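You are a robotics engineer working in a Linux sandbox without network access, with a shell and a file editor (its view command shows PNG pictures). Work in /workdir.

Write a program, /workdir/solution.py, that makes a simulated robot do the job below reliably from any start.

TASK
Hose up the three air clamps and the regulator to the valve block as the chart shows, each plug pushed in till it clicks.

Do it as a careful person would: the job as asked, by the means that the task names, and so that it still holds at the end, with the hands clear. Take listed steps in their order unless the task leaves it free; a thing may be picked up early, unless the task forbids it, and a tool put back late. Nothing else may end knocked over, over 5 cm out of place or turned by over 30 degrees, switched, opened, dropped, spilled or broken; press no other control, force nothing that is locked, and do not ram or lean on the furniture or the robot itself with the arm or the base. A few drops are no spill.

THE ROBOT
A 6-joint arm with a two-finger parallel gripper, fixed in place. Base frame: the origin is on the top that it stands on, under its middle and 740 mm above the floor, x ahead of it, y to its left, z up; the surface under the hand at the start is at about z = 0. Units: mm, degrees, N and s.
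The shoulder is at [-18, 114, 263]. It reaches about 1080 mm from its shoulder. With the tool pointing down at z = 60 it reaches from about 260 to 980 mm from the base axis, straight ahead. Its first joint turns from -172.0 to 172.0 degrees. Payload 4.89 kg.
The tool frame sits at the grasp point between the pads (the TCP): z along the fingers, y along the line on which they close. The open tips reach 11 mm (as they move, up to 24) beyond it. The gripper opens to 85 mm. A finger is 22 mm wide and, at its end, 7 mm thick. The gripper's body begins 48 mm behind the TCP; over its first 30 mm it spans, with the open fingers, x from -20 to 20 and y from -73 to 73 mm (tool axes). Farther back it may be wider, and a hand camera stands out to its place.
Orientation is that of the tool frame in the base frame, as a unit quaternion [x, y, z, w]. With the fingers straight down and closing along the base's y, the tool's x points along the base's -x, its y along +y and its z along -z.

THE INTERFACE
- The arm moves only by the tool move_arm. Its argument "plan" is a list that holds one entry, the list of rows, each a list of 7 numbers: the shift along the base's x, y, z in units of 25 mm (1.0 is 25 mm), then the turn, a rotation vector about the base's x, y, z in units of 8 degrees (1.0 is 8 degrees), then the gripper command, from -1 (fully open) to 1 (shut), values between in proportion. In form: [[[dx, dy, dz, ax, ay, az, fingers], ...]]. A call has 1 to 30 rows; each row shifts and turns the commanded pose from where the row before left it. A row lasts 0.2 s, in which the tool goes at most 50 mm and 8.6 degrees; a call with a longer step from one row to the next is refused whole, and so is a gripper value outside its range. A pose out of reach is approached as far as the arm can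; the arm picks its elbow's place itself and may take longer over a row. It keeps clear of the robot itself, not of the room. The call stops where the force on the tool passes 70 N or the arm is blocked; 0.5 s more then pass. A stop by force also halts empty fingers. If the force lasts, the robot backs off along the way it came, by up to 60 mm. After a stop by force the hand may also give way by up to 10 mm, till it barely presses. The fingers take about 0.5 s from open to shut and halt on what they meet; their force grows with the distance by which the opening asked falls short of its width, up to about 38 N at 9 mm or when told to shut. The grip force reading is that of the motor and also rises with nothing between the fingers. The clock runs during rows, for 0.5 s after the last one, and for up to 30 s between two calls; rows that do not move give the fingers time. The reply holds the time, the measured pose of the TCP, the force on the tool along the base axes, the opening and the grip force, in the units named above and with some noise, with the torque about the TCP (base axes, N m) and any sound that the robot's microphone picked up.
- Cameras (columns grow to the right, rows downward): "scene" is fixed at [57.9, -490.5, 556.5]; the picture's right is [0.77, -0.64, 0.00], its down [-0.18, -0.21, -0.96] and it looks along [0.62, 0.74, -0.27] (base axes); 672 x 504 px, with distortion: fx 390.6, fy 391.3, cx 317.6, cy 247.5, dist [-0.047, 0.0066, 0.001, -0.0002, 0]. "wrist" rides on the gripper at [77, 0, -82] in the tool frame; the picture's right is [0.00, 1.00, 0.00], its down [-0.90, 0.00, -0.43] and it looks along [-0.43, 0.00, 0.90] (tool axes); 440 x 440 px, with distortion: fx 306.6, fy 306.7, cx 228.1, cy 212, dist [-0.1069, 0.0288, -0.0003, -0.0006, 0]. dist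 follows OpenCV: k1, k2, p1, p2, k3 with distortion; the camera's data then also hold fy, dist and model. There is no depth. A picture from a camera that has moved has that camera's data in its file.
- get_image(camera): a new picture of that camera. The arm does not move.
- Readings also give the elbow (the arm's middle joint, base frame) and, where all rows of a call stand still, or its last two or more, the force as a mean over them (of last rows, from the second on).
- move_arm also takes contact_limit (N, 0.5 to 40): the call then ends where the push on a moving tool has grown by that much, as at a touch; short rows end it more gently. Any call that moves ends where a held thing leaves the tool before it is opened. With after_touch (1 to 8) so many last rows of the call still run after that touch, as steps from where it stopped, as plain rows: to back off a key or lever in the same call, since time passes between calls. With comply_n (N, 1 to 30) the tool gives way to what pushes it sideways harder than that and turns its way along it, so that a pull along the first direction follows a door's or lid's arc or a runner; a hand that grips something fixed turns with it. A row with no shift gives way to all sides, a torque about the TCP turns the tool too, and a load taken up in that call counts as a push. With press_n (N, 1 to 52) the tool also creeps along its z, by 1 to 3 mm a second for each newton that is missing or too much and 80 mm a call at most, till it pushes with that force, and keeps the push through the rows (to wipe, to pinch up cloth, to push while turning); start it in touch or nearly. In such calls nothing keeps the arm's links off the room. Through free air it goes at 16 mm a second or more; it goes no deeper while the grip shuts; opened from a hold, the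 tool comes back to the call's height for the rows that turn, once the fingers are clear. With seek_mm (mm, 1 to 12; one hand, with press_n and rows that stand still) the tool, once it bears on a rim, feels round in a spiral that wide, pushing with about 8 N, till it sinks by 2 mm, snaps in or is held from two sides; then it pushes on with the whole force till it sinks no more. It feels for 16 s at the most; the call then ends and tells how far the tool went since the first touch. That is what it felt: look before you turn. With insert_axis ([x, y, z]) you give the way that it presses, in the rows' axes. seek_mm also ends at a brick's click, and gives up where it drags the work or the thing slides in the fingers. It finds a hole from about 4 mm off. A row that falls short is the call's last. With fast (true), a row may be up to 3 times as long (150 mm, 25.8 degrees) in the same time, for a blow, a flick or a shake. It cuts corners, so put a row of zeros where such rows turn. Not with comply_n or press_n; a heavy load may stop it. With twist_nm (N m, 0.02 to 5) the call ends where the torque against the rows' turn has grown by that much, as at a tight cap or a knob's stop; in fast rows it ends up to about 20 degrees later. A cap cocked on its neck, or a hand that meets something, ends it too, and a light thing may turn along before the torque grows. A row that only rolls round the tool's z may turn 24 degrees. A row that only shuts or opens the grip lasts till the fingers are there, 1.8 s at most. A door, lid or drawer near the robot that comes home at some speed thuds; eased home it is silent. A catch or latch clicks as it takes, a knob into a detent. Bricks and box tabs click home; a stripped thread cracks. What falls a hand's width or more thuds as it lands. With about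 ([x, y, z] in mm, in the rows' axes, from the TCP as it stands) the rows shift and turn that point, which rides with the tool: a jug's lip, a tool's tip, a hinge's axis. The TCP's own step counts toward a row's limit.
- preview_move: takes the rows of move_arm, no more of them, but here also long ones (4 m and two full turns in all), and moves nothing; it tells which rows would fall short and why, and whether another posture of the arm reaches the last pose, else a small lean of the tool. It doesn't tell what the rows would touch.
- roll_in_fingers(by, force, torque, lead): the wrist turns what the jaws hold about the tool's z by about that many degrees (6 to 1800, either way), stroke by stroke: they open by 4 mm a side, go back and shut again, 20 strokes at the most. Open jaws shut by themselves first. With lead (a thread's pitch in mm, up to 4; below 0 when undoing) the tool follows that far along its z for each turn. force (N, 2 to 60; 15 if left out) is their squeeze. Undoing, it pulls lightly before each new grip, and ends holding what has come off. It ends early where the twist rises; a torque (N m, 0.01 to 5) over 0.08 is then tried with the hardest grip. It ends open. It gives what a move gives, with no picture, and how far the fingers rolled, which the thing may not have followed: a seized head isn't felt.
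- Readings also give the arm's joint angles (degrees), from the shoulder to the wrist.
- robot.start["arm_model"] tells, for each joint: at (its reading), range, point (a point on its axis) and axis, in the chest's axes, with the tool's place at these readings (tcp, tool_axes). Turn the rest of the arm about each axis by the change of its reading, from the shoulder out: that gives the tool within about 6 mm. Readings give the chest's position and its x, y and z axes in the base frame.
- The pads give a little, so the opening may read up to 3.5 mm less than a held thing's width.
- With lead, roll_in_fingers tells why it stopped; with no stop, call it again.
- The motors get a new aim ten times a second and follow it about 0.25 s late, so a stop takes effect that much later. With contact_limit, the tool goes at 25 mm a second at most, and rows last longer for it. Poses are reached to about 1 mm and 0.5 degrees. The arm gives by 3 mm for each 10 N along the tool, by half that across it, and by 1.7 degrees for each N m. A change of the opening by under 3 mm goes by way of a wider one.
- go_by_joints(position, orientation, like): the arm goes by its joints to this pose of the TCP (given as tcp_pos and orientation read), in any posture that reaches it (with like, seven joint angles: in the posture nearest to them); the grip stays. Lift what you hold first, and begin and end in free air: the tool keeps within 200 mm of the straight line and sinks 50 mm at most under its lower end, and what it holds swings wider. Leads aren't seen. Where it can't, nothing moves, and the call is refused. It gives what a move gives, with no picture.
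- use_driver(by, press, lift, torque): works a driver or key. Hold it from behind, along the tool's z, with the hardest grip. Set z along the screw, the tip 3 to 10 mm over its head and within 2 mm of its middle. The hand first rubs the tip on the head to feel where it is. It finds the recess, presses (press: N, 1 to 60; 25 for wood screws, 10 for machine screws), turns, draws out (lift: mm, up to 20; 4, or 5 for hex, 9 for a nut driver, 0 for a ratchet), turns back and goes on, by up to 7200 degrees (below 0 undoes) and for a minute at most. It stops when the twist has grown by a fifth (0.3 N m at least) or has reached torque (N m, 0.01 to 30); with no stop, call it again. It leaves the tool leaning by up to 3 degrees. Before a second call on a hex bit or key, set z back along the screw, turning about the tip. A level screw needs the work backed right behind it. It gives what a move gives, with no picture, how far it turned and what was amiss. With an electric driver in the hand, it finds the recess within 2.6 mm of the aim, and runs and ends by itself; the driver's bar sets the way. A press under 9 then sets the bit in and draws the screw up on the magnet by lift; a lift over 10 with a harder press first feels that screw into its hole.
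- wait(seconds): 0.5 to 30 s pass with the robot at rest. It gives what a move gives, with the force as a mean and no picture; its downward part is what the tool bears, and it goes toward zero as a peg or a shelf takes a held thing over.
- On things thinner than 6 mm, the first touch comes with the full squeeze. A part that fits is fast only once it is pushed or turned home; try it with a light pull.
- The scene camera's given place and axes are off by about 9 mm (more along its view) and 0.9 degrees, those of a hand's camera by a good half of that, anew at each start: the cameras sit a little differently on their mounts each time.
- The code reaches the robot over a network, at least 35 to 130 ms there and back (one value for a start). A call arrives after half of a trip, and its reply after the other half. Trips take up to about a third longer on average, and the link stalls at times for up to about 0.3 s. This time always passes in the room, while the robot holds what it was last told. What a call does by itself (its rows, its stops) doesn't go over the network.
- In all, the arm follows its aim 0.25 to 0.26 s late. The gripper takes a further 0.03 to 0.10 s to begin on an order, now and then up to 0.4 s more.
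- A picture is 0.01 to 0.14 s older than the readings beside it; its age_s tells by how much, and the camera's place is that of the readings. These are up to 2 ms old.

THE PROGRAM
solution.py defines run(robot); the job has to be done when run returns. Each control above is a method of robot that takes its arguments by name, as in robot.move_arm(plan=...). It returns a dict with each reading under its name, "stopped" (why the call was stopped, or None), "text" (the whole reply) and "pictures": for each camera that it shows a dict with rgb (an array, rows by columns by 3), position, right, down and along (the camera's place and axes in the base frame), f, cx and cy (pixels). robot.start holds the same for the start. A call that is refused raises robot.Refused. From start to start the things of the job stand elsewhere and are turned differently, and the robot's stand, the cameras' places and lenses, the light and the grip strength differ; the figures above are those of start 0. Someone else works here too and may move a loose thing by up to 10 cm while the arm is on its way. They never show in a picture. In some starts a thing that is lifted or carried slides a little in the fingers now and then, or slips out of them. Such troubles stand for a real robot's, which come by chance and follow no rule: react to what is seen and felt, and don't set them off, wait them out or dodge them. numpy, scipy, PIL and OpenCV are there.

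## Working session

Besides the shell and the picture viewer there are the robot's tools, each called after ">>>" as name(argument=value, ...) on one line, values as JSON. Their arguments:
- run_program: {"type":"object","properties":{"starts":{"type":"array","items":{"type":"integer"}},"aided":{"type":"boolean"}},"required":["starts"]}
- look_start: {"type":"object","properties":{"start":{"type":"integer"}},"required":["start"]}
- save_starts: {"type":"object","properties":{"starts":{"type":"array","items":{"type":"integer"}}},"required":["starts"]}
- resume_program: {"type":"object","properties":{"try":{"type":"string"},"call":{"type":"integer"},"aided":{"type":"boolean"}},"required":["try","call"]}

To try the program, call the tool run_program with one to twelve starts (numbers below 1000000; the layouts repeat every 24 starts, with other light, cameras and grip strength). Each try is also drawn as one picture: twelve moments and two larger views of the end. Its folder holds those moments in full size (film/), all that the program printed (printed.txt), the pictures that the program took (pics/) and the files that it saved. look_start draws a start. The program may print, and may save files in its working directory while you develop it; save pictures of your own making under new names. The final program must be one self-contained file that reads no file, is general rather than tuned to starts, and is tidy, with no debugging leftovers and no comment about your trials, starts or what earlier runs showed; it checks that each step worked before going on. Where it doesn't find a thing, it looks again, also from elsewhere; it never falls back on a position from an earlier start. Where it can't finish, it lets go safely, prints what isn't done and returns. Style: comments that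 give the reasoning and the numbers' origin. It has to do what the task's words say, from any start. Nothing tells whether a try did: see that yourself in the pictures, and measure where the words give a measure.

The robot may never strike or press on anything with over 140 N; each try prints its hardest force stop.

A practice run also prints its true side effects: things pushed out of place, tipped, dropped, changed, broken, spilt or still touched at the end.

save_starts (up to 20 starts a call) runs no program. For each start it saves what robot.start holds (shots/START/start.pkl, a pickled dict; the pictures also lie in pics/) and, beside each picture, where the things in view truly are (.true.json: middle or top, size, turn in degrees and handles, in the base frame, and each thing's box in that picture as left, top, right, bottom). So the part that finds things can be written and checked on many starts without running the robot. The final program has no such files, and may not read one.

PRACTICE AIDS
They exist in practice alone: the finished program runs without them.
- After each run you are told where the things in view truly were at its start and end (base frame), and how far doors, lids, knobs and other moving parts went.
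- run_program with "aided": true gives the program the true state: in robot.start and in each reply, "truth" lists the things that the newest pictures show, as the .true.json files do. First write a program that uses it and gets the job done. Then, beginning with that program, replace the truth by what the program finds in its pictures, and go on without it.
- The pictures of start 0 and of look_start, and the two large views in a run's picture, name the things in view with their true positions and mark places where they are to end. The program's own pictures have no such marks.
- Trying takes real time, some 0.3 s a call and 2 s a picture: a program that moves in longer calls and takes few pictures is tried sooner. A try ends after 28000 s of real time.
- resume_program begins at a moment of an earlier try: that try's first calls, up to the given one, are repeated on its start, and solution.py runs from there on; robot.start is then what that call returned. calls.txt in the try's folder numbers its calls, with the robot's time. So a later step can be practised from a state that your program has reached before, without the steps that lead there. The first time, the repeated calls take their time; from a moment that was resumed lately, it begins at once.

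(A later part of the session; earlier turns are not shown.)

```bash
cd /workdir/dev; cat p_grasp.py; cat p_base.py | head -80; cat head.txt; cat build.py
```

```text
from p_see import *  #DEV

# The edge of the shut fingertips that is lowest when the hand leans (tool frame), and their size.
FINGER_CORNER = np.array([-11.0, 0.0, 23.7])
FINGER_WIDTH, FINGER_THICKNESS = 22.0, 7.0
WEDGE_OPENINGS = (11, 17, 23)  # from just over a plug's top flat (8.5) to clear of its corners (17)
HOVER, SKIM = 70.0, 20.0  # heights of that edge: over the hanging hoses (54), over lying plugs (17)
WIDEST_HEADING = 135.0  # from facing the rail; beyond it the shorter way back could wind the wrist to its stop


def gripper_hull(opening):
    """Points all over the fingers, their linkage, the body, the wrist and the camera (tool frame)."""
    points = []
    for back in np.r_[0:140:6, 165:320:30]:
        # Outline from the data sheet and the hand camera's view of the fingers.
        stations = [0, 20, 38, 50, 72, 95, 110, 140]
        outer = np.interp(back, stations, np.r_[opening / 2 + np.array([7, 9, 18, 32]), 55 + opening / 5, 66, 45, 45])
        half = np.interp(back, stations, [11, 11, 12, 14, 18, 20, 38, 45])
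        for y in np.linspace(opening / 2 * (back < 50), outer, int(outer / 7) + 1):
            points += [(x, side * y, FINGER_CORNER[2] - back) for x in (-half, 0, half) for side in (-1, 1)]
    return np.vstack([points, CAMERA_AT + np.array(list(product((-15, 15), (-20, 0, 20), (-15, 15))))])


def room(rail, plugged, pose, opening):
    """Least distance (mm) from the gripper to the rail and to the plugs that are in it."""
    u, n, z = rail.local(pose[0] + pose[1].apply(gripper_hull(opening))).T
    # Front and top of the base plate, the blocks, the valves and the clamps, from their pictures.
    gaps = [np.maximum(front - n, z - top).min() for front, top in [(-10, 8), (0, 90), (5, 130), (20, 220)]]
    for port in plugged:
        # The first 10 mm of tube behind the ferrule hardly give either.
        gaps.append(np.hypot(np.hypot(u - PORT_U[port], z - PORT_HEIGHT), np.minimum(n + 38, 0)).min() - HEX_HALF_WIDTH)
    return min(gaps)


@dataclass
class Grasp:
    """A way to take a plug. The fingers' lowest edge comes down at `place`, the hand heads along
    `angle`. Offsets from there: at `entry` it passes the hanging hoses, at `back` it starts its
    last descent (getting there shut), and at `way_out` it takes the plug up past them."""

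    rail: Rail
    plug: Plug
    part: str  # "body", "stem" or "tube"; the last two only serve to lay it elsewhere
    cost: float
    place: np.ndarray
    angle: float
    lean: float
    opening: float
    forward: float = 0.0  # along the plug and its tube, from where it is held for plugging in
    tight: bool = False  # the fingers first have to wedge a neighbour aside
    raised: float = 0.0  # of what is gripped, over where it would lie on the bench
    roll: float = 0.0
    flipped: bool = False  # the hand heads away from the plug
    entry: np.ndarray = field(default_factory=lambda: np.zeros(2))
    back: np.ndarray = field(default_factory=lambda: np.zeros(2))
    way_out: np.ndarray = field(default_factory=lambda: np.zeros(2))
    final: bool = False  # good enough to plug in with
    height: float = 0.0  # of the lowest edge over the bench when the fingers shut

    def pose(self, height, offset=0.0, place=None, angle=None):
        place, angle = self.place if place is None else place, self.angle if angle is None else angle
        turn = Rotation.from_rotvec(self.roll * heading(self.rail.yaw + angle), degrees=True) * hand(self.rail.yaw + angle, self.lean)
        lower_finger = (self.opening / 2 + FINGER_THICKNESS) * np.sin(np.radians(abs(self.roll)))
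        return self.rail.at(*(place + offset), height + lower_finger) - turn.apply(FINGER_CORNER), turn

    def likeness(self, other):
        """1 for the same grasp of the same plug, a half for another of the same part, else 0."""
        apart = abs(self.forward - other.forward)
        if np.linalg.norm(self.plug.place - other.plug.place) > 20 or self.part != other.part or apart > 60:
            return 0
        same = self.tight == other.tight and apart < 15 * (self.part == "tube") + 3 and abs(wrap(self.angle - other.angle)) < 8
        return 1 if same else 0.5

    def __repr__(self):  #DEV
        return f"[{self.part}{'!' * self.tight} a{(self.place-self.plug.place)@flat(self.plug.angle):.0f} l{self.lean} y{self.angle-self.plug.angle:.0f} r{self.roll} o{self.opening:.0f}{' z%d' % self.raised if self.raised else ''}{' slant' * int(self.back.any())} e{self.entry.round()}{'' if np.allclose(self.entry, self.way_out) else ' x' + str(self.way_out.round())} c{self.cost:.1f}]"  #DEV


def grip_offset(lean):
    """Where the fingers' lowest edge goes along a plug, so that their front edge stays 4 mm behind
    the body's front and cannot meet the port before the plug clicks."""
    return HEX_HALF_LENGTH - 4 - FINGER_WIDTH * np.cos(np.radians(lean))


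def footprint(along, lean, across):
    """What a finger covers within 13 mm of the bench, where it would meet a plug or a tube on a tube."""
    slope = np.tan(np.radians(max(lean, 1)))
    return patch(np.linspace(along - 13 * slope - 1, along + min(FINGER_WIDTH * np.cos(np.radians(lean)), 13 / slope) + 1, 9), across)


def fit_fingers(bench, taken, centre, angle, along, lean, half):
    """Place, opening and play of fingers that stand round something `half` wide at `centre` and
    clear of what is `taken`, or None."""
    across, free = np.arange(half + 2.5, half + 15, 0.5), []
    for side in (-1, 1):
        hit = bench.read(taken, spread_out(centre, angle, footprint(along, lean, side * across))).reshape(-1, len(across)).max(0) > 0.45
        free.append((across[hit.argmax()] if hit.any() else across[-1]) - FINGER_THICKNESS - 1)
    if min(free) < half + 1:
        return None
    return centre + along * flat(angle) + (free[1] - free[0]) / 2 * flat(angle - 90), sum(free), min(free) - half


def handles(rail, bench, plug):
    """The grasps for which the fingers fit round the plug."""
    lying = cv2.blur(bench.lying, (3, 3))
    for lean, forward in product((45, 35, 25, 10, 0, -15), (0, -6, 7, 14)):
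        along, cost = grip_offset(max(lean, 25)) + forward, abs(lean - 45) / 12 + abs(forward) / 10
        blocked = bench.read(lying, spread_out(plug.place, plug.angle, footprint(along, lean, (-17, -14, -11, 11, 14, 17)))).mean()
        yield Grasp(rail, plug, "body", cost + 4 + 25 * blocked, plug.at(along), plug.angle, lean, WEDGE_OPENINGS[-1], forward, True)
        for skew in (0, -10, 10, -20, 20, -30, 30):
            half = HEX_HALF_WIDTH * np.cos(np.radians(skew)) + HEX_HALF_LENGTH * abs(np.sin(np.radians(skew)))
            fit = fit_fingers(bench, lying, plug.place, plug.angle + skew, along, lean, half)
            if fit:
                yield Grasp(rail, plug, "body", cost + (skew / 12) ** 2 + (6.5 - fit[2]) / 3, fit[0], plug.angle + skew, lean, fit[1], forward)
    fit = fit_fingers(bench, lying, plug.place, plug.angle, HEX_HALF_LENGTH + 2, 0, TUBE_RADIUS)
    if fit:
        yield Grasp(rail, plug, "stem", 9 + (6.5 - fit[2]) / 3, fit[0], plug.angle, 0, fit[1])


def depth_under(span, places):
    """How far (mm) places on the bench lie inside the V in which a hose hangs between two ports.
    Seen from above, its legs turn inwards 55 mm from the face and meet at 205 mm."""
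    left, right = PORT_U[list(span)]
    u, n = np.moveaxis(np.asarray(places, float), -1, 0)
    return (right - left) / 2 * np.minimum((n + 205) / 150, 1) - abs(u - (left + right) / 2)


def hanging(bench, outward=0):
    """A test of how much hanging hose lies over an outline at given places and heading.
    With `outward` (1 or -1) the outline is also to be on that side of any hose near by."""
    aloft = cv2.blur(bench.first * (1 - cv2.dilate(bench.lying, np.ones((5, 5)))), (3, 3))
    if outward:
        aloft = cv2.dilate(aloft, np.ones((1, 46)), anchor=(0 if outward > 0 else 45, 0))

    def test(places, angle, outline):
        points = spread_out(places, np.full(len(places), angle), outline)
        return bench.read(aloft, bench.in_line(points, PORT_HEIGHT, bench.height)).max(-1) > 0.4

    return test


def fingertips(grasp, opening):
    half = opening / 2 + FINGER_THICKNESS + 1.5
    return patch(np.linspace(-4, FINGER_WIDTH * np.cos(np.radians(grasp.lean)) + 5, 9), np.linspace(-half, half, 13))


def find_way_out(grasp, in_the_way):
    """The nearest offset at which the held plug rises clear of the hanging hoses and to which the
    fingers get without pushing one along. A hose that it lifted would be dragged to the port."""
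    steps = patch(range(-60, 21, 4), range(-60, 61, 4))
    steps = steps[np.argsort(np.linalg.norm(steps, axis=1))]
    steps = steps[~in_the_way(grasp.plug.place + grasp.entry + steps, grasp.plug.angle, patch(range(-9, 34, 3), range(-9, 10, 3)))]
    for share in (1, 0.75, 0.5, 0.25):
        if len(steps):
            steps = steps[~in_the_way(grasp.place + grasp.entry + share * steps, grasp.angle, fingertips(grasp, 0))]
    return grasp.entry + (steps[0] if len(steps) else 0)


def find_way_in(grasp, plugged, in_the_way):
    """The grasp with a way down to it that meets neither the rail nor a hanging hose, or None."""
    def clear(heights, offset, opening):
        return all(room(grasp.rail, plugged, grasp.pose(grasp.raised + height, offset), opening) > 0.5 for height in heights)

    if not clear((1, 10, SKIM), 0, grasp.opening):
        # Along their own length the fingers get in under the plugs that are in the rail.
        back = -SKIM * np.tan(np.radians(grasp.lean)) * flat(grasp.angle)
        if grasp.tight or not all(clear([1 + share * SKIM], share * back, grasp.opening) for share in (0, 0.5, 1)):
            return None
        grasp = replace(grasp, back=back, entry=back, cost=grasp.cost + 1)
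    upwards = np.arange(SKIM, HOVER + 1 - grasp.raised, 10)
    over = grasp.raised > 20 or not in_the_way((grasp.place + grasp.back)[None], grasp.angle, fingertips(grasp, grasp.opening))[0]
    if over and clear(upwards, grasp.back, grasp.opening):
        return grasp
    offsets = patch(range(-40, 21, 4), range(-56, 57, 4))
    offsets = spread_out(grasp.back, grasp.angle, offsets[np.argsort(np.linalg.norm(offsets, axis=1))][1:])
    for offset in offsets[~in_the_way(grasp.place + offsets, grasp.angle, fingertips(grasp, 0))][:60]:
        if clear(upwards, offset, 0):
            return replace(grasp, entry=offset, cost=grasp.cost + 1 + np.linalg.norm(offset - grasp.back) / 20)
    return None


def best_grasp(arm, plugged, grasps, spoilt, in_the_way, serves=lambda grasp: True):
    """The cheapest of the grasps that serve and can be carried out, or None. Those like earlier ones that
    came to nothing (`spoilt`) cost more."""
    best, grasps = None, [grasp for grasp in grasps if abs(wrap(grasp.angle)) < WIDEST_HEADING]
    for grasp in grasps:
        grasp.cost += 4 * (not grasp.final) + 4 * sum(grasp.likeness(other) for other in spoilt)
    for grasp in sorted(grasps, key=lambda each: each.cost):
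        if best and grasp.cost >= best.cost:
            break
        if room(grasp.rail, plugged, grasp.pose(grasp.raised + 1), grasp.opening) > 0.5 and arm.reaches(grasp.pose(grasp.raised), grasp.pose(HOVER), bent=15):
            grasp = find_way_in(grasp, plugged, in_the_way)
            if grasp and not (best and best.cost < grasp.cost) and arm.reaches(grasp.pose(HOVER, grasp.entry), bent=12) and serves(grasp):
                best = grasp
    return best


def plan_grasp(arm, plugged, bench, plug, leans, spoilt, keep_out, outward, draped):
    """The best grasp of the plug itself, or None. `leans` are those with which its port can be
    reached, `keep_out` the spans that it had better not be lifted from, since its hose would then
    hook round theirs. If its tube is `draped` over other hoses, only its nose is on the bench."""
    raised, grasps = max(plug.height - AXIS_HEIGHT, 7 * draped), []
    for grasp, roll in product(list(handles(bench.rail, bench, plug)), (0, -6, -12)):
        on_body = grasp.part == "body"
        if on_body or not roll:
            final = on_body and not (roll or grasp.forward) and raised <= 14 and grasp.lean in leans
            depth = max([depth_under(span, grasp.place) for span in keep_out], default=0)
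            grasps.append(replace(grasp, raised=raised, roll=roll, final=final, cost=grasp.cost - roll / 3 + np.clip(depth / 4, 0, 10)))
    depth = max([depth_under(span, plug.place) for span in keep_out], default=-np.inf)
    for side in [outward] * int(-30 < depth < 35) + [0]:
        in_the_way = hanging(bench, side)
        best = best_grasp(arm, plugged, [replace(grasp) for grasp in grasps], spoilt, in_the_way)
        if best:
            way_out = find_way_out(best, in_the_way)
            return replace(best, way_out=way_out if arm.reaches(best.pose(HOVER, way_out), bent=8) else best.entry)
    return None
from dataclasses import dataclass, field, replace
from functools import cached_property, partial
from itertools import combinations, cycle, product

import numpy as np
import cv2
from scipy import ndimage
from scipy.optimize import least_squares
from scipy.spatial import cKDTree
from scipy.spatial.transform import Rotation

UP = np.array([0.0, 0.0, 1.0])
COLOURS = ("red", "blue", "yellow")


class GiveUp(Exception):
    """The job cannot be carried on."""


def heading(degrees):
    return np.array([np.cos(np.radians(degrees)), np.sin(np.radians(degrees)), 0.0])


def wrap(degrees):
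    return (degrees + 180.0) % 360.0 - 180.0


def bearing(vector):
    return np.degrees(np.arctan2(vector[1], vector[0]))


def hand(yaw, lean):
    """Tool orientation whose fingers point `lean` degrees from straight down towards `yaw`.

    The fingers close level and across that heading; the camera is on the leading side.
    """
    ahead, s, c = heading(yaw), np.sin(np.radians(lean)), np.cos(np.radians(lean))
    x, z = ahead * c + UP * s, ahead * s - UP * c
    return Rotation.from_matrix(np.c_[x, np.cross(z, x), z])


class View:
    """A picture with its lens and its place. `mount` corrects the camera's seat on the hand:
    a shift (mm) and a rotation vector (degrees) in the camera's own axes."""

    def __init__(self, picture, mount=(0, 0, 0, 0, 0, 0)):
        self.rgb = np.asarray(picture["rgb"])
        self.K = np.array([[picture["f"], 0, picture["cx"]],
                           [0, picture.get("fy", picture["f"]), picture["cy"]], [0, 0, 1.0]])
        self.dist = np.array(picture.get("dist", np.zeros(5)), float)
        self.told_at = np.array(picture["position"], float)
        self.told_axes = Rotation.from_matrix(np.c_[picture["right"], picture["down"], picture["along"]]).as_matrix()
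        self.seat(mount)

    @cached_property
    def tints(self):
        return tints(self.rgb)

    def seat(self, mount):
        self.at = self.told_at + self.told_axes @ np.array(mount[:3], float)
        self.axes = self.told_axes @ Rotation.from_rotvec(np.array(mount[3:], float), degrees=True).as_matrix()

    def project(self, points):
        """Pixels of points; those behind or far beside the lens land outside the picture."""
        c = (np.asarray(points, float) - self.at) @ self.axes
        depth = np.maximum(c[..., 2], 1e-3)
        x, y = np.clip(c[..., 0] / depth, -2, 2), np.clip(c[..., 1] / depth, -2, 2)
        k1, k2, p1, p2, k3 = self.dist
        r2 = x * x + y * y
        gain = 1 + r2 * (k1 + r2 * (k2 + r2 * k3))
        u = x * gain + 2 * p1 * x * y + p2 * (r2 + 2 * x * x)
        v = y * gain + p1 * (r2 + 2 * y * y) + 2 * p2 * x * y
        pixels = np.stack([u * self.K[0, 0] + self.K[0, 2], v * self.K[1, 1] + self.K[1, 2]], -1)
        return np.where(c[..., 2:] > 1, pixels, -1000.0)

    def straighten(self, pixels):
        """Pixels as points on the plane one unit ahead of an ideal lens."""
        return cv2.undistortPoints(np.asarray(pixels, float).reshape(-1, 1, 2), self.K, self.dist)[:, 0]

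    def on_plane(self, pixels, origin, normal=UP):
"""Hose up the clamps and the regulator to the valve block as the chart shows.

The hand camera finds the ports and reads the chart. Before every plug the bench is looked over
again, so that whatever has slipped or been moved is simply found where it now lies. A plug is
gripped by its body, carried over the other hoses and pushed in until its click is heard.
Lengths are in mm, angles in degrees, forces in N.
"""
import re,sys
parts=[]
for f in 'p_base p_kin p_arm p_rail p_setup p_see p_grasp p_survey p_job'.split():
    lines=[l for l in open(f'/workdir/dev/{f}.py').read().split('\n') if not l.rstrip().endswith('#DEV') and l.strip()!='ok = \\']
    parts.append('\n'.join(lines).strip('\n'))
text=open('/workdir/dev/head.txt').read()+'\n\n\n'.join(parts)+'\n'
open(sys.argv[1],'w').write(text)
```

```bash
cd /workdir/dev; sed -n 80,145p p_base.py; cat p_kin.py p_rail.py p_setup.py
```

```text
    def on_plane(self, pixels, origin, normal=UP):
        flat = self.straighten(pixels)
        rays = np.c_[flat, np.ones(len(flat))] @ self.axes.T
        reach = (np.asarray(origin) - self.at) @ normal / (rays @ normal)
        return self.at + rays * np.where(reach > 0, reach, 1e6)[:, None]

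    def sees(self, points, margin=0):
        pixels = self.project(points)
        return np.all((pixels >= margin) & (pixels <= np.array(self.rgb.shape[1::-1]) - 1 - margin), -1)

    def sample(self, image, points):
        """Values of an image of this view at a 2-D array of points; 0 outside it."""
        return cv2.remap(image, self.project(points).astype(np.float32), None, cv2.INTER_LINEAR)


def tints(rgb):
    """How strongly each pixel shows each hose colour: about 1 on a plug, 0 on anything grey.

    The colour cast is taken out first: most of any picture here is grey. The strength is the
    saturation, which hardly depends on the light (0.6 on all three plastics). Hue limits lie
    halfway to the nearest other paint, the orange clamp and the green frames.
    """
    pixels = rgb[::4, ::4].reshape(-1, 3).astype(np.float32) + 1
    pixels = pixels[(pixels.max(1) < 250) & (pixels.mean(1) >= np.percentile(pixels.mean(1), 30))]
    cast = np.median(pixels / pixels.mean(1, keepdims=True), 0)
    r, g, b = np.moveaxis(rgb.astype(np.float32) / cast, -1, 0)
    bright = np.maximum(np.maximum(r, g), b) + 12
    warm = (g - b) / np.maximum(r - b, 1)
    cool = (g - r) / np.maximum(b - r, 1)
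    chromas = {"red": (r - np.maximum(g, b)) * (warm < 0.2) * (warm > -0.4),
               "yellow": (r - b) * (warm > 0.5) * (warm < 1.15),
               "blue": (b - r) * (cool > -0.05) * (cool < 0.65)}
    result = {}
    for colour, chroma in chromas.items():
        chroma = np.maximum(chroma * (bright > 45), 0).astype(np.float32)
        # Blur widens what is saturated, so an edge is put where the chroma is down to about half.
        share = chroma / (cv2.dilate(chroma, np.ones((5, 5))) + 1)
        result[colour] = (np.clip(chroma / bright / 0.5, 0, 1) * np.clip((share - 0.25) / 0.35, 0, 1)).astype(np.float32)
    return result


def rough_hose_area(views):
    """Middle of the hoses on the bench and the direction in which they are spread, or None.

    Yellow is used since nothing else on the bench has it. Its lines on the chart are told apart
    by their white ground.
    """
    cells = []
    for view in views:
        bright = view.rgb.max(2)
        ground = cv2.medianBlur(view.rgb.min(2), 15)
        rows, cols = np.nonzero((view.tints["yellow"] > 0.55) & (ground < 0.72 * bright))
        if len(rows):
            points = view.on_plane(np.c_[cols, rows], 5 * UP)[:, :2]
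            cells += list(np.round(points[np.linalg.norm(points, axis=1) < 1100] / 10))
    if len(cells) < 20:
        return None
    cells = np.unique(cells, axis=0) * 10
    # Keep the densest patch of the size that three hoses lying abreast can have.
    tree = cKDTree(cells)
    middle = cells[np.argmax(tree.query_ball_point(cells, 250, return_length=True))]
    for _ in range(3):
        patch = cells[tree.query_ball_point(middle, 350)]
        middle = patch.mean(0)
    spread = np.linalg.svd(patch - middle, full_matrices=False)[2][0]
    return np.r_[middle, 0], bearing(spread if spread @ middle > 0 else -spread)
from p_base import *  #DEV


class Kinematics:
    """The arm's joints for a tool pose, to tell in advance how far it has to stretch."""

    def __init__(self, start):
        model = start["arm_model"]
        self.real = [i for i, axis in enumerate(model["axis"]) if np.any(axis)]
        self.rest, self.range, self.points, self.axes = (
            np.array(model[key], float)[self.real] for key in ("at", "range", "point", "axis"))
        chest = np.array(start["chest position"], float)
        self.points += chest
        self.tcp, self.tool = model["tcp"] + chest, np.array(model["tool_axes"], float).T

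    def chain(self, joints):
        """Points on the joints' axes, the axes, and the tool's place and axes."""
        turn, shift, points, axes = np.eye(3), np.zeros(3), [], []
        for point, axis, angle in zip(self.points, self.axes, np.radians(joints - self.rest)):
            points.append(turn @ point + shift)
            axes.append(turn @ axis)
            step = cv2.Rodrigues(axes[-1] * angle)[0]
            turn, shift = step @ turn, step @ (shift - points[-1]) + points[-1]
        return np.array(points), np.array(axes), turn @ self.tcp + shift, turn @ self.tool

    def solve(self, pose, joints):
        """Joints for the pose in the posture of the given ones, or None (damped Newton steps)."""
        wanted = pose[1].as_matrix()
        for _ in range(60):
            points, axes, tcp, tool = self.chain(joints)
            miss = np.r_[(pose[0] - tcp) / 300, cv2.Rodrigues(wanted @ tool.T)[0].ravel()]
            if np.linalg.norm(miss) < 1e-3:
                return joints
            jacobian = np.c_[np.cross(axes, tcp - points) / 300, axes].T
            step = np.degrees(jacobian.T @ np.linalg.solve(jacobian @ jacobian.T + 2e-3 * np.eye(6), miss))
            joints = np.clip(joints + step / max(1, abs(step).max() / 20), *self.range.T)
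        return None
from p_arm import *  #DEV

# The ports from left to right, with their ring colour and their place along the rail (mm from P),
# as triangulated with the hand camera. All lie in one upright face.
PORTS = [("REGULATOR OUT", "red", -187), ("GREEN CLOSE", "blue", -105), ("GREEN OPEN", "yellow", -69),
         ("P", "red", 0), ("1A", "blue", 36), ("1B", "yellow", 72), ("2A", "blue", 108),
         ("2B", "yellow", 144), ("3A", "blue", 180), ("3B", "yellow", 216),
         ("ORANGE CLOSE", "blue", 285), ("ORANGE OPEN", "yellow", 321),
         ("WHITE CLOSE", "blue", 385), ("WHITE OPEN", "yellow", 421)]
PORT_NAME, PORT_COLOUR, PORT_U = (np.array(column) for column in zip(*PORTS))
PORT_HEIGHT = 50.0
RING_RADIUS = 12.0


class Rail:
    """Frame of the rail: u along the ports, n into them, z up; origin on the bench under port P."""

    def __init__(self, x, y, z, yaw):
        self.values = np.array([x, y, z, yaw], float)
        self.origin, self.yaw = self.values[:3], yaw
        self.u, self.n = heading(yaw - 90), heading(yaw)

    def at(self, u, n, z):
        u, n, z = (np.asarray(v, float)[..., None] for v in (u, n, z))
        return self.origin + u * self.u + n * self.n + z * UP

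    def local(self, points):
        return (np.asarray(points) - self.origin) @ np.c_[self.u, self.n, UP]

    def port(self, index):
        return self.at(PORT_U[index], 0, PORT_HEIGHT)


def match_rail(view):
    """The rail's rough frame from one high view, by laying the port pattern over colour spots."""
    spots = {}
    for colour, tint in view.tints.items():
        solid = (tint > 0.5) & (view.rgb.max(2) > 70)
        _, _, stats, middles = cv2.connectedComponentsWithStats(solid.astype(np.uint8))
        small = (stats[:, cv2.CC_STAT_AREA] > 12) & (stats[:, 2:4].max(1) < 32)
        spots[colour] = view.on_plane(middles[small], PORT_HEIGHT * UP) if small.any() else np.zeros((0, 3))

    def matches(rail, within):
        found = []
        for index, colour in enumerate(PORT_COLOUR):
            gaps = np.linalg.norm(spots[colour] - rail.port(index), axis=1)
            if len(gaps) and gaps.min() < within:
                found.append((index, spots[colour][gaps.argmin()]))
        return found

    best, best_count = None, 6
    for blue in spots["blue"]:
        for yellow in spots["yellow"]:
            if abs(np.linalg.norm(yellow - blue) - 36) > 5:
                continue
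            yaw = bearing(yellow - blue) + 90
            for u in PORT_U[PORT_COLOUR == "blue"]:
                rail = Rail(*(blue - u * heading(yaw - 90))[:2], 0, yaw)
                for within in (12, 10, 7):
                    found = matches(rail, within)
                    if len(found) < 3:
                        break
                    us, points = PORT_U[[i for i, _ in found]], np.array([p for _, p in found])
                    way = bearing((us - us.mean()) @ points)
                    rail = Rail(*(points.mean(0) - us.mean() * heading(way))[:2], 0, way + 90)
                if len(found) > best_count:
                    best, best_count = rail, len(found)
    return best


def find_rings(view, rail, slack):
    """Pixels of the middles of the whole port rings in view, by port index."""
    us, zs = np.arange(-220, 460, 0.5), np.arange(10, 90, 0.5)
    face = rail.at(us[None, :], 0, zs[:, None])
    outside = ~view.sees(face, 2)
    found = {}
    for colour, tint in view.tints.items():
        labels, _ = ndimage.label(ndimage.binary_fill_holes(view.sample(tint, face) > 0.5))
        for label, box in enumerate(ndimage.find_objects(labels), 1):
            rows, cols = np.nonzero(labels[box] == label)
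            if len(rows) < 500 or ndimage.binary_dilation(labels == label)[outside].any():
                continue
            u, z = us[cols + box[1].start], zs[rows + box[0].start]
            # An even disc spreads by half its radius in every direction.
            radii = 2 * np.sqrt(np.linalg.eigvalsh(np.cov(u, z)))
            index = np.argmin(abs(PORT_U - u.mean()) + 1000 * (PORT_COLOUR != colour))
            if np.all(abs(radii / RING_RADIUS - 1) < slack) and abs(PORT_U[index] - u.mean()) < 18:
                found[index] = view.project(rail.at(u.mean(), 0, z.mean()))
    return found


def fit_rail_and_mount(views, rail):
    """The rail's frame and the camera's true seat together, from the rings seen in several views."""
    mount = np.zeros(6)
    for slack in (0.3, 0.1):
        rings = [find_rings(view, rail, slack) for view in views]
        if sum(len(found) > 1 for found in rings) < 4:
            return None

        def misses(x):
            errors = [x[4:] / [8, 8, 8, 1, 1, 1] * 0.3]  # the seat is told to about 5 mm and half a degree
            for view, found in zip(views, rings):
                view.seat(x[4:])
                if found:
                    errors.append((view.project(Rail(*x[:4]).port(list(found))) - list(found.values())).ravel())
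            return np.concatenate(errors)

        fit = least_squares(misses, np.r_[rail.values, mount], loss="soft_l1", f_scale=0.5)
        rail, mount, error = Rail(*fit.x[:4]), fit.x[4:], np.median(abs(misses(fit.x)))
    return (rail, mount, error) if error < 0.8 else None
from p_rail import *  #DEV


def locate_rail(arm):
    """The rail's rough frame, from above the hoses; failing that, from all round the robot."""
    views = [View(picture) for picture in arm.robot.start["pictures"].values()]
    for sweep in (None, None, 45, 0, -45, 70):
        area = rough_hose_area(views)
        if sweep is None and area:
            # The hoses' middle comes out too far along the bench, since far pixels cover more of it.
            middle, along = area
            pose = camera_pose(middle - 130 * heading(along) + 480 * UP, along + 90)
        else:
            pose = camera_pose(560 * heading(sweep or 0) + 480 * UP, (sweep or 0) + 130)
        for _ in range(8):
            if arm.reaches(pose):
                arm.swing(pose)
                views.append(arm.look())
                rail = match_rail(views[-1])
                if rail:
                    return rail
                break
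            pose = pose[0] * [0.95, 0.95, 1], pose[1]
    raise GiveUp("the ports were not found")


def within_reach(arm, rail, pose, pivot):
    """The pose, leant sideways about the pivot just as far as the arm needs to get there, or None."""
    for roll in (0, -10, -20, -30, -40, 10, 20, 30):
        leant = turned(pose, pivot, roll * rail.n)
        if arm.reaches(leant):
            return leant
    return None


def calibrate(arm, rail):
    """Fit the rail and the camera's seat from near views at different headings and leans."""
    views = []
    for back in (0, 25):
        for u, n, z, yaw, lean in [(-130, -110, 85, 0, 50), (-20, -120, 85, -35, 55), (90, -170, 150, 0, 30),
                                   (130, -120, 85, 35, 50), (250, -120, 110, -30, 40), (340, -110, 90, -20, 50)]:
            place = rail.at(u, n - back, z + back)
            pose = within_reach(arm, rail, (place, hand(rail.yaw + yaw, lean)), place)
            if pose and arm.go(pose, rest=1):
                views.append(arm.look())
        fit = fit_rail_and_mount(views, rail)
        if fit:
            rail, arm.mount, error = fit
            arm.cal = views; print('cal', rail.values.round(2), arm.mount.round(2), round(error, 2))  #DEV
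            return rail
    raise GiveUp("the ports could not be measured")


def look_down(arm, rail, u):
    """Three views of the ports and the bench's whole depth round `u`, the steepest first.

    They lie 140 mm apart, which shifts a hanging hose by more than its width against the bench.
    Looking 8 degrees backwards puts nearly everything above the open fingers in the picture.
    """
    def pose(eye_u, n, height):
        eye, roll = rail.at(eye_u, n, height), np.degrees(np.arctan2(0.8 * (eye_u - u), height))
        return turned(camera_pose(eye, rail.yaw, CAMERA_LEAN - 8), eye, roll * rail.n)

    steepest = next((eye_u for eye_u in np.linspace(u, PORT_U.mean(), 12) if arm.reaches(pose(eye_u, -165, 440))), u)
    others = [pose(steepest + aside, n, height) for aside, n, height in
              [(-140, -180, 440), (140, -180, 440), (90, -130, 340), (-280, -165, 440), (280, -165, 440)]]
    views = []
    for each in [other for other in others if arm.reaches(other)][:2] + [pose(steepest, -165, 440)]:
        arm.go(each, opening=85, rest=2)
        views.insert(0, arm.look())
    if len(views) < 3 or np.linalg.norm(views[0].at - views[1].at) < 30:
        raise GiveUp("the arm does not get to where it can see the bench")
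    return views
```

```bash
cd /workdir/dev; cat p_see.py p_survey.py
```

```text
from p_setup import *  #DEV


def read_diagram(view, rail, strength):
    """Pairs of port indices that the chart's diagram joins in lines of at least this strength, or None.

    The diagram has the ports in the rail's order and gives each hose a level run of its own,
    so the runs' ends, counted from the left, are the ports.
    """
    # The chart leans back by 25 degrees from an edge 200 mm behind the ports and 180 mm up.
    us, slope = np.arange(-190, 420), np.arange(330, 40, -1)[:, None]
    sheet = rail.at(us, 200 + slope * np.sin(np.radians(25)), 180 + slope * np.cos(np.radians(25)))
    ends = []
    for colour, tint in view.tints.items():
        inked = cv2.dilate((view.sample(tint, sheet) > strength).astype(np.uint8), np.ones((3, 1)))
        # Coloured fringes of the lettering are short, lines that cross cut gaps of up to 10 mm into
        # a run, and the legend's swatches are 25 mm long.
        for step, length in [(cv2.MORPH_OPEN, 11), (cv2.MORPH_CLOSE, 21), (cv2.MORPH_OPEN, 61)]:
            inked = cv2.morphologyEx(inked, step, np.ones((1, length)))
        for left, top, width, height, _ in cv2.connectedComponentsWithStats(inked)[2][1:]:
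            if height < 16 and left > 0:
                ends += [(left, top, colour), (left + width, top, colour)]
    ends.sort()
    if [colour for _, _, colour in ends] != list(PORT_COLOUR):
        return None
    pairs = [(i, j) for j in range(len(ends)) for i in range(j) if ends[i][1:] == ends[j][1:]]
    return sorted(pairs) if 2 * len(pairs) == len(PORTS) else None


def read_chart(arm, rail):
    """The pairs of ports that are to be joined. The whole diagram is in view from 180 mm back on."""
    for u, n, z, lean in [(110, -180, 470, 90), (110, -230, 480, 85), (90, -200, 440, 90), (110, -190, 420, 80),
                          (80, -240, 430, 85), (150, -200, 400, 100), (100, -170, 520, 80)]:
        pose = camera_pose(rail.at(u, n, z), rail.yaw, lean)
        if arm.reaches(pose):
            arm.go(pose, opening=85, rest=1)
            view = arm.look()
            for strength in (0.45, 0.6, 0.35, 0.75):
                pairs = read_diagram(view, rail, strength)
                if pairs:
                    return pairs
    raise GiveUp("the chart could not be read")


# A plug, measured along its axis from the middle of its hexagonal body (mm).
HEX_HALF_LENGTH, HEX_HALF_WIDTH, STEM_TIP, TUBE_START = 14.0, 8.5, 29.0, -21.0
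AXIS_HEIGHT = 7.4  # of a plug that lies on a flat
TUBE_LENGTH, TUBE_RADIUS = 422.0, 4.0


def flat(degrees):
    """Unit vectors on the bench (u, n) for headings counted from n towards -u, as yaw counts."""
    return np.stack([-np.sin(np.radians(degrees)), np.cos(np.radians(degrees))], -1)


def patch(along, across):
    return np.array([(a, b) for a in along for b in across], float)


def spread_out(places, angles, points):
    """Points given as (along, across) for things at these places and headings."""
    ahead, right = flat(np.asarray(angles))[..., None, :], flat(np.asarray(angles) - 90)[..., None, :]
    return np.asarray(places)[..., None, :] + points[:, :1] * ahead + points[:, 1:] * right


class Plug:
    def __init__(self, colour, place, angle, height=AXIS_HEIGHT, score=1.0):
        self.colour, self.place, self.angle = colour, np.array(place, float), wrap(angle)
        self.height, self.score = height, score

    def at(self, along, across=0.0):
        return self.place + along * flat(self.angle) + across * flat(self.angle - 90)

    def __repr__(self):  #DEV
        return f"{self.colour[0]}({self.place[0]:.0f},{self.place[1]:.0f},{self.angle:.0f}{'' if self.height == AXIS_HEIGHT else f',z{self.height:.0f}'}|{self.score:.2f})"  #DEV


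class Bench:
    """Pictures laid flat at one height, one cell a millimetre, in (u, n).

    Of three pictures from different places the middle value is kept. That shows what lies at this
    height and drops the hoses that hang above it, since they shift from picture to picture.
    """

    BODY = patch(np.linspace(-12, 12, 9), np.linspace(-6.5, 6.5, 5))
    ENDS = patch((-18, -17, 17, 18), np.linspace(-7, 7, 5))
    FLANKS = patch(np.linspace(-10, 10, 5), (-11.5, 11.5))
    TUBE = patch(np.linspace(-36, -24, 5), (-1, 1))
    STEM = patch(np.linspace(21, 33, 5), (-1, 1))

    def __init__(self, rail, views, height=AXIS_HEIGHT):
        self.view = views[0]  #DEV
        self.rail, self.height, self.eye = rail, height, rail.local(views[0].at)
        rim = rail.local(views[0].on_plane([(0, 0), (439, 0), (0, 439), (439, 439)], rail.at(0, 0, height)))[:, :2]
        self.corner = np.maximum(rim.min(0), (-480, -440)).round()
        far = np.maximum(np.minimum(rim.max(0), (700, 20)), self.corner + 50)
        us, ns = np.arange(self.corner[0], far[0]), np.arange(self.corner[1], far[1])
        maps = [view.project(rail.at(us, ns[:, None], height)).astype(np.float32) for view in views]
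        layers = []
        for view, pixels in zip(views, maps):
            tint = {colour: cv2.remap(tint, pixels, None, cv2.INTER_LINEAR) for colour, tint in view.tints.items()}
            # The rail's base plate is blue too. Its lip stands 10 mm out and is far darker than a hose.
            bright = cv2.remap(view.rgb.max(2), pixels, None, cv2.INTER_LINEAR)
            tint["blue"][(ns[:, None] > -14) & (bright < 1.15 * np.median(view.rgb.max(2)))] = 0
            layers.append([tint[colour] for colour in COLOURS])
        # Where blue meets yellow the blur leaves a grey seam, which is closed here.
        covered = [cv2.morphologyEx(np.max(layer, 0), cv2.MORPH_CLOSE, np.ones((5, 5))) for layer in layers]
        self.any, self.always = np.median(covered, 0), np.min(covered, 0)
        # What is covered in every picture may have any colour that shows there in one of them.
        self.tint = dict(zip(COLOURS, np.maximum(np.median(layers, 0), 0.8 * np.max(layers, 0) * self.always)))
        self.first = np.max(layers[0], 0)  # everything in the first picture, at whatever height
        self.lying = np.max(layers, 1).min(0)
        # The open fingers fill the lower corners, give or take the camera's seat.
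        clear = np.ones(views[0].rgb.shape[:2], np.float32)
        clear[235:, :160] = clear[235:, 300:] = clear[390:] = 0
        self.seen = cv2.remap(clear, maps[0], None, cv2.INTER_LINEAR)

    def read(self, layer, points):
        cells = (np.asarray(points) - self.corner).astype(np.float32)
        values = cv2.remap(layer, cells.reshape(-1, cells.shape[-2], 2), None, cv2.INTER_LINEAR)
        return values.reshape(cells.shape[:-1])

    def in_line(self, places, height, new_height):
        """Where the first picture's lines of sight through places at one height pass another."""
        return self.eye[:2] + (places - self.eye[:2]) * (self.eye[2] - new_height) / (self.eye[2] - height)

    def plug_scores(self, colour, places, angles):
        """How like a plug the picture is there: a filled body, cut off at both ends by bare metal,
        with tube behind it and none ahead. Where another hose hides the body it counts half."""
        own = self.tint[colour]

        def mean(layer, points):
            return self.read(layer, spread_out(places, angles, points)).mean(-1)

        return (0.5 * mean(own, self.BODY) + 0.5 * mean(self.any, self.BODY) - 0.5 * mean(own, self.ENDS)
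                - 0.15 * mean(own, self.FLANKS) + 0.2 * (mean(own, self.TUBE) - mean(own, self.STEM) - 1))

    def refine(self, plug, steps=(2, 1, 0.5, 0.25)):
        offsets = np.array([(u, n, a) for u in (-1, 0, 1) for n in (-1, 0, 1) for a in (-3, 0, 3)], float)
        state = np.r_[plug.place, plug.angle]
        for step in np.repeat(steps, 3):
            trials = state + step * offsets
            scores = self.plug_scores(plug.colour, trials[:, :2], trials[:, 2])
            state = trials[scores.argmax()]
        return Plug(plug.colour, state[:2], state[2], self.height, scores.max())

    def plugs(self, colour, near=None):
        """The plugs of this colour at this height, or only those round a given place. Half hidden
        ones score 0.7 or more, tubes that cross 0.65 at most."""
        thick = (cv2.blur(self.any, (13, 13)) > 0.7) & (cv2.blur(self.tint[colour], (13, 13)) > 0.5)
        places = np.argwhere(thick[::3, ::3])[:, ::-1] * 3 + self.corner
        places = places[(places[:, 1] < -18) & (near is None or np.linalg.norm(places - near, axis=1) < 16)]
        if not len(places):
            return []
        angles = np.arange(0, 360, 12.0)
        scores = np.array([self.plug_scores(colour, places, np.full(len(places), angle)) for angle in angles])
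        found, best = [], scores.max(0)
        while best.max() > 0.45:
            k = best.argmax()
            plug = self.refine(Plug(colour, places[k], angles[scores[:, k].argmax()]))
            best[np.linalg.norm(places - places[k], axis=1) < 12] = 0
            if plug.score > 0.68 and all(np.linalg.norm(plug.place - other.place) > 14 for other in found):
                found.append(plug)
        return found

    def sharpness(self, plug):
        """The share of the plug's outline that all pictures fill: near 1 only at its true height."""
        outline = patch(np.linspace(-13, 13, 9), np.linspace(-7.5, 7.5, 9))
        return self.read(self.always, spread_out(plug.place, plug.angle, outline)).mean()

    def body_length(self, plug):
        return self.read(self.tint[plug.colour], spread_out(plug.place, plug.angle, patch(range(-19, 20), (-3, 0, 3)))).sum() / 3

    def yoked(self, plug):
        """Whether a tube runs right across the plug's front. The rail's blue plate reads 0.76 at most."""
        front = spread_out(plug.place, plug.angle, patch(range(6, 28, 2), (-15, -13, -11, 0, 11, 13, 15)))
        return any(self.read(tint, front).reshape(-1, 7).max(0).min() > 0.87 for tint in self.tint.values())

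    def follow(self, colour, start, angle, reach=TUBE_LENGTH / 2 + 50):
        """Ways from a tube's end to a little past its middle: for each 5 mm step of a beam search,
        the places, headings, costs and parents.

        Bare bench costs much, a stretch hidden by another hose or a finger little. The hoses keep
        their U, so a bend is dear in a leg and cheap in the middle. Its cost has a cap, since a
        loop that stands on edge looks like a hairpin.
        """
        own = cv2.blur(self.tint[colour], (3, 3))
        gain = 2 * own + (1 - own) * np.maximum(1.6 * self.any, 1.2 * (1 - self.seen))
        turns = np.array([-75, -45, -26, -15, -8, -3, 0, 3, 8, 15, 26, 45, 75.0])
        places = spread_out(start, angle, patch([0], (-4, -2, 0, 2, 4)))
        angles, costs, steps = np.full(5, float(angle)), np.zeros(5), []
        for length in np.arange(5, reach, 5):
            bend = (turns / 16) ** 2 if length < TUBE_LENGTH / 2 - 45 else (turns / 40) ** 2
            new_angles = angles[:, None] + turns
            new_places = places[:, None] + 5 * flat(new_angles)
            new_costs = (costs[:, None] + np.minimum(bend, 2 + abs(turns) / 20) + 2 - self.read(gain, new_places)).ravel()
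            new_angles, new_places = new_angles.ravel(), new_places.reshape(-1, 2)
            order = np.argsort(new_costs)[:3000]
            cells = np.c_[new_places[order] // 2.5, new_angles[order] % 360 // 12] @ [1e7, 1e3, 1]
            keep = order[np.sort(np.unique(cells, return_index=True)[1])][:600]
            places, angles, costs = new_places[keep], new_angles[keep], new_costs[keep]
            steps.append((places, angles, costs, keep // len(turns)))
        return steps


def way_to(steps, last, index):
    """Places, 5 mm apart, along the followed way that ends in this state."""
    way = []
    for places, _, _, parents in steps[last::-1]:
        way.insert(0, places[index])
        index = parents[index]
    return np.array(way)


def join(one, other):
    """Cost and course of the best tube of the right length made of two followed halves."""
    middle = int(TUBE_LENGTH / 10)
    near = range(middle - 9, len(other))
    # With the root of its cost as a further coordinate, the nearest state is the cheapest to join.
    states = np.vstack([np.c_[other[k][0] / 3, -3 * flat(other[k][1]),
                              np.sqrt(other[k][2] + ((5 * (middle + k + 2) - TUBE_LENGTH) / 14) ** 2)] for k in near])
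    origins = [(k, i) for k in near for i in range(len(other[k][0]))]
    places, angles, costs, _ = one[middle]
    gaps, partners = cKDTree(states).query(np.c_[places / 3, 3 * flat(angles), 0 * costs])
    best = np.argmin(costs + gaps ** 2)
    return costs[best] + gaps[best] ** 2, np.vstack([way_to(one, middle, best), way_to(other, *origins[partners[best]])[::-1]])


def cheapest_pairing(costs, left):
    """Total cost and pairs of the best pairing. An end may stay single (its mate is out of sight)
    at about the cost of a tube that is badly hidden."""
    if not left:
        return 0.0, []
    first, rest = left[0], left[1:]
    total, pairs = cheapest_pairing(costs, rest)
    options = [(total + 20, pairs)]
    for mate in rest:
        total, pairs = cheapest_pairing(costs, [k for k in rest if k != mate])
        options.append((total + costs[first, mate], pairs + [(first, mate)]))
    return min(options)
from p_grasp import *  #DEV


@dataclass
class Hose:
    plugs: list  # those in sight, the left one of the plain U first
    axis: float  # the heading from its bend to its plugs
    course: np.ndarray = None
    upper: Plug = None  # where its legs cross, the plug of the one on top

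    def place(self):
        return np.mean([plug.place for plug in self.plugs], 0)

    def bend(self):
        return self.course[len(self.course) // 2]

    def __repr__(self):  #DEV
        return f"{self.plugs}{'' if not self.upper else 'X' + str(self.plugs.index(self.upper))}"  #DEV


class Survey:
    """The bench from high up: the loose plugs, how their tubes run and what is in the ports."""

    def __init__(self, rail, views):
        self.rail, self.views = rail, views
        self.single = Bench(rail, views[:1])
        # A plug that has come to rest on other hoses is only sharp at its own height.
        self.levels = [Bench(rail, views, height) for height in (AXIS_HEIGHT, 19, 31, PORT_HEIGHT)]
        self.found, self.traced = {}, {}
        self.tethers = []  # the ports that hold a hose whose other end is still loose

    def plugs(self, colour):
        """The loose plugs of this colour."""
        if colour not in self.found:
            taken = [self.single.in_line((u, -HEX_HALF_LENGTH - gap), PORT_HEIGHT, 0) for port, u in enumerate(PORT_U)
                     if PORT_COLOUR[port] == colour and (gap := self.gap(port)) is not None]
            self.found[colour] = []
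            # Higher up, bundles of hanging hose can pass for a plug, so more is asked there.
            plugs = [plug for level in self.levels for plug in level.plugs(colour)
                     if plug.height == AXIS_HEIGHT or plug.score > 0.72 + plug.height / 650]
            for plug in sorted(plugs, key=lambda plug: plug.height / 200 - plug.score):
                spot = self.single.in_line(plug.place, plug.height, 0)
                if all(np.linalg.norm(spot - other) > 15 for other in taken):
                    taken.append(spot)
                    self.found[colour].append(plug)
        return self.found[colour]

    def shows(self, port):
        return all(view.sees(self.rail.at(PORT_U[port], [-12, -45], PORT_HEIGHT), 6).all() for view in self.views)

    def gap(self, port):
        """How far the body of the plug in this port stands off the face (mm), or None if it is empty."""
        level, u = self.levels[-1], PORT_U[port]
        backs = np.arange(16, 50, 0.5)
        filled = level.read(level.tint[PORT_COLOUR[port]], spread_out((u, 0), 0, patch(-backs, (-6, -3, 3, 6)))).reshape(-1, 4).mean(1)
        if filled[:12].mean() < 0.7:
            return None
        # The body's far end is seen 2 mm early, as the blur eats into it.
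        return backs[np.argmax(filled < 0.4)] - 2 * HEX_HALF_LENGTH + 2

    def tube_costs(self, colour):
        """For each two ends (the loose plugs, then the tethers) the cost and course of a tube between them."""
        if colour not in self.traced:
            plugs = self.plugs(colour)
            ends = [(plug.at(TUBE_START), plug.height, plug.angle + 180) for plug in plugs]
            ends += [((PORT_U[port], -37), PORT_HEIGHT, 180) for port in self.tethers if PORT_COLOUR[port] == colour]
            starts = [self.single.in_line(place, height, AXIS_HEIGHT) for place, height, _ in ends]
            ways = [self.single.follow(colour, start, end[2]) for start, end in zip(starts, ends)]
            costs, courses = np.zeros((len(ends), len(ends))), {}
            for i, j in combinations(range(len(ends)), 2):
                # A loose hose springs back to its U, so its ends are seldom far apart.
                cost, courses[i, j] = join(ways[i], ways[j])
                costs[i, j] = costs[j, i] = cost + np.linalg.norm(starts[i] - starts[j]) / (40 if j >= len(plugs) else 25)
                courses[j, i] = courses[i, j][::-1]
            courses.update({(i, i): way_to(way, len(way) - 1, 0) for i, way in enumerate(ways)})
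            self.traced[colour] = costs, courses
        return self.traced[colour]

    def tube_height(self, colour, stretch, highest=32.0):
        """The height at which the other pictures agree best with the first on a stretch of tube."""
        rail, first = self.rail, self.views[0]
        points = (stretch[:, None] + patch((-4, -2, 0, 2, 4), (-4, -2, 0, 2, 4))).reshape(-1, 2)
        weights, points = self.single.read(self.single.tint[colour], points), rail.at(*points.T, AXIS_HEIGHT)
        heights = np.arange(0, highest)
        lifted = first.at + (points - first.at) * ((rail.local(first.at)[2] - heights) / (rail.local(first.at)[2] - AXIS_HEIGHT))[:, None, None]
        agreement = sum(view.sample(view.tints[colour], lifted) @ weights for view in self.views[1:])
        return heights[ndimage.gaussian_filter1d(agreement, 1.5).argmax()]

    def hose(self, plugs, course):
        """The hose with these plugs, which are given the sides that they have in a plain U."""
        legs = [course[:len(course) // 2], course[:len(course) // 2 - 1:-1]]
        axis = wrap(bearing(plugs[0].place + plugs[1].place - 2 * legs[0][-1]) - 90)
        right = flat(axis - 90)
        if (plugs[1].place - plugs[0].place) @ right < 0:
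            plugs, legs = plugs[::-1], legs[::-1]
        # Legs that only meet near the bend belong to a U that stands on edge there, which does no harm.
        gaps = np.linalg.norm(legs[0][:30, None] - legs[1][:30], axis=2)
        if gaps.min() > 6:
            return Hose(plugs, axis, course)
        meet = np.unravel_index(gaps.argmin(), gaps.shape)
        before, after = ([leg[max(k + lo, 0):max(k + hi, 1)] for leg, k in zip(legs, meet)] for lo, hi in [(-10, -3), (4, 11)])
        if (after[1].mean(0) - after[0].mean(0)) @ right > 0:  # the traces have swapped legs at the crossing
            after.reverse()
        heights = [sum(self.tube_height(plugs[0].colour, stretch) for stretch in leg) for leg in zip(before, after)]
        print('  crossed', plugs, *heights)  #DEV
        return Hose(plugs[::-1], axis, course, plugs[np.argmax(heights)])

    def hoses(self, colour):
        """The hoses of this colour that are loose at both ends."""
        plugs, (costs, courses) = self.plugs(colour), self.tube_costs(colour)
        pairs = cheapest_pairing(costs, list(range(len(costs))))[1]
        return ([self.hose([plugs[i], plugs[j]], courses[i, j]) for i, j in pairs if j < len(plugs)]
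                + [Hose([plug], plug.angle) for k, plug in enumerate(plugs) if k not in np.ravel(pairs)])

    def mate(self, port):
        """The loose plug at the other end of the hose that is in this port, and how much dearer the
        next best explanation of the picture is. None if no plug fits."""
        colour = PORT_COLOUR[port]
        plugs, costs = self.plugs(colour), self.tube_costs(colour)[0]
        own = len(plugs) + [tether for tether in self.tethers if PORT_COLOUR[tether] == colour].index(port)
        others = [k for k in range(len(costs)) if k != own]
        totals = [costs[own, k] + cheapest_pairing(costs, [i for i in others if i != k])[0] for k in range(len(plugs))]
        totals.append(60 + cheapest_pairing(costs, others)[0])
        best, second = np.argsort(totals + [np.inf])[:2]
        print('  mate', *[(p, round(t), round(c)) for p, t, c in zip(plugs, totals, costs[own]) if t < min(totals) + 40], round(totals[-1]))  #DEV
        return (plugs[best], (totals + [np.inf])[second] - totals[best]) if best < len(plugs) else (None, 0)

    def course(self, plug):
        """Places, 5 mm apart, along the tube behind a plug, at least as far as its bend."""
        own, (costs, courses) = self.plugs(plug.colour).index(plug), self.tube_costs(plug.colour)
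        pair = next((pair for pair in cheapest_pairing(costs, list(range(len(costs))))[1] if own in pair), (own, own))
        return courses[own, sum(pair) - own]

    def others(self, hose):
        """A map of where a tube would touch or cross any hose on the bench but this one."""
        bench, rest = self.levels[0], self.levels[0].any.copy()
        for plug in hose.plugs:
            cv2.polylines(rest, [np.int32(self.course(plug) - bench.corner)], False, 0, 18)
            cv2.circle(rest, np.int32(plug.place - bench.corner).tolist(), 24, 0, -1)
        rest = np.max([rest] + [bench.tint[colour] for colour in COLOURS if colour != hose.plugs[0].colour], 0)
        return cv2.dilate(np.float32(cv2.blur(rest, (3, 3)) > 0.6), cv2.getStructuringElement(cv2.MORPH_ELLIPSE, (13, 13)))

    def leg_heights(self, hose):
        """For each plug, how high its leg rises on the way to the bend."""
        return [max(self.tube_height(plug.colour, self.course(plug)[k:k + 10], 60.0) for k in (5, 15, 25)) for plug in hose.plugs]

    def draped(self, plug):
        """Whether the tube climbs from this plug over a hanging hose. On a heap it stays under 20 mm."""
        return self.tube_height(plug.colour, self.course(plug)[4:14], 60.0) > 24

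    def pinches(self, plug):
        """Grasps of the tube behind a plug. It may rise from the bench, so each stretch is taken at
        the height at which the pictures agree on it."""
        course, single = self.course(plug), self.single
        levels = [Bench(self.rail, self.views, height) for height in (6, 16, 26)]
        for k in range(4, 40, 2):
            angle = bearing(course[k - 4] - course[k + 1]) - 90
            trials = spread_out(course[k], angle, patch([0], np.arange(-4, 4.1, 0.5)))
            fills = single.read(single.tint[plug.colour], spread_out(trials, np.full(len(trials), angle), patch(range(-4, 21, 4), (-3, 0, 3)))).mean(1)
            height = self.tube_height(plug.colour, course[k - 4:k + 2], 60.0)
            # Only a stretch that is in plain sight will do, and one below the hoses that are in.
            if fills.max() < 0.65 or height > 34:
                continue
            spot = single.in_line(trials[fills.argmax()], AXIS_HEIGHT, height)
            level = min(levels, key=lambda each: abs(each.height - height))
            for lean in (10, 35):
                fit = fit_fingers(level, level.lying, spot, angle, 0, lean, TUBE_RADIUS + 2.5)
                if fit:
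                    cost = height / 8 + (6.5 - fit[2]) / 3
                    grasp = Grasp(self.rail, plug, "tube", cost, fit[0], angle, lean, fit[1], TUBE_START - 5 * k, raised=max(height - 12, 0))
                    yield grasp
                    # The wrist does not turn to every heading, but upright fingers are the same either way round.
                    if lean < 20:
                        yield replace(grasp, cost=cost + 4, place=grasp.place + FINGER_WIDTH * flat(angle), angle=angle + 180, flipped=True)
```

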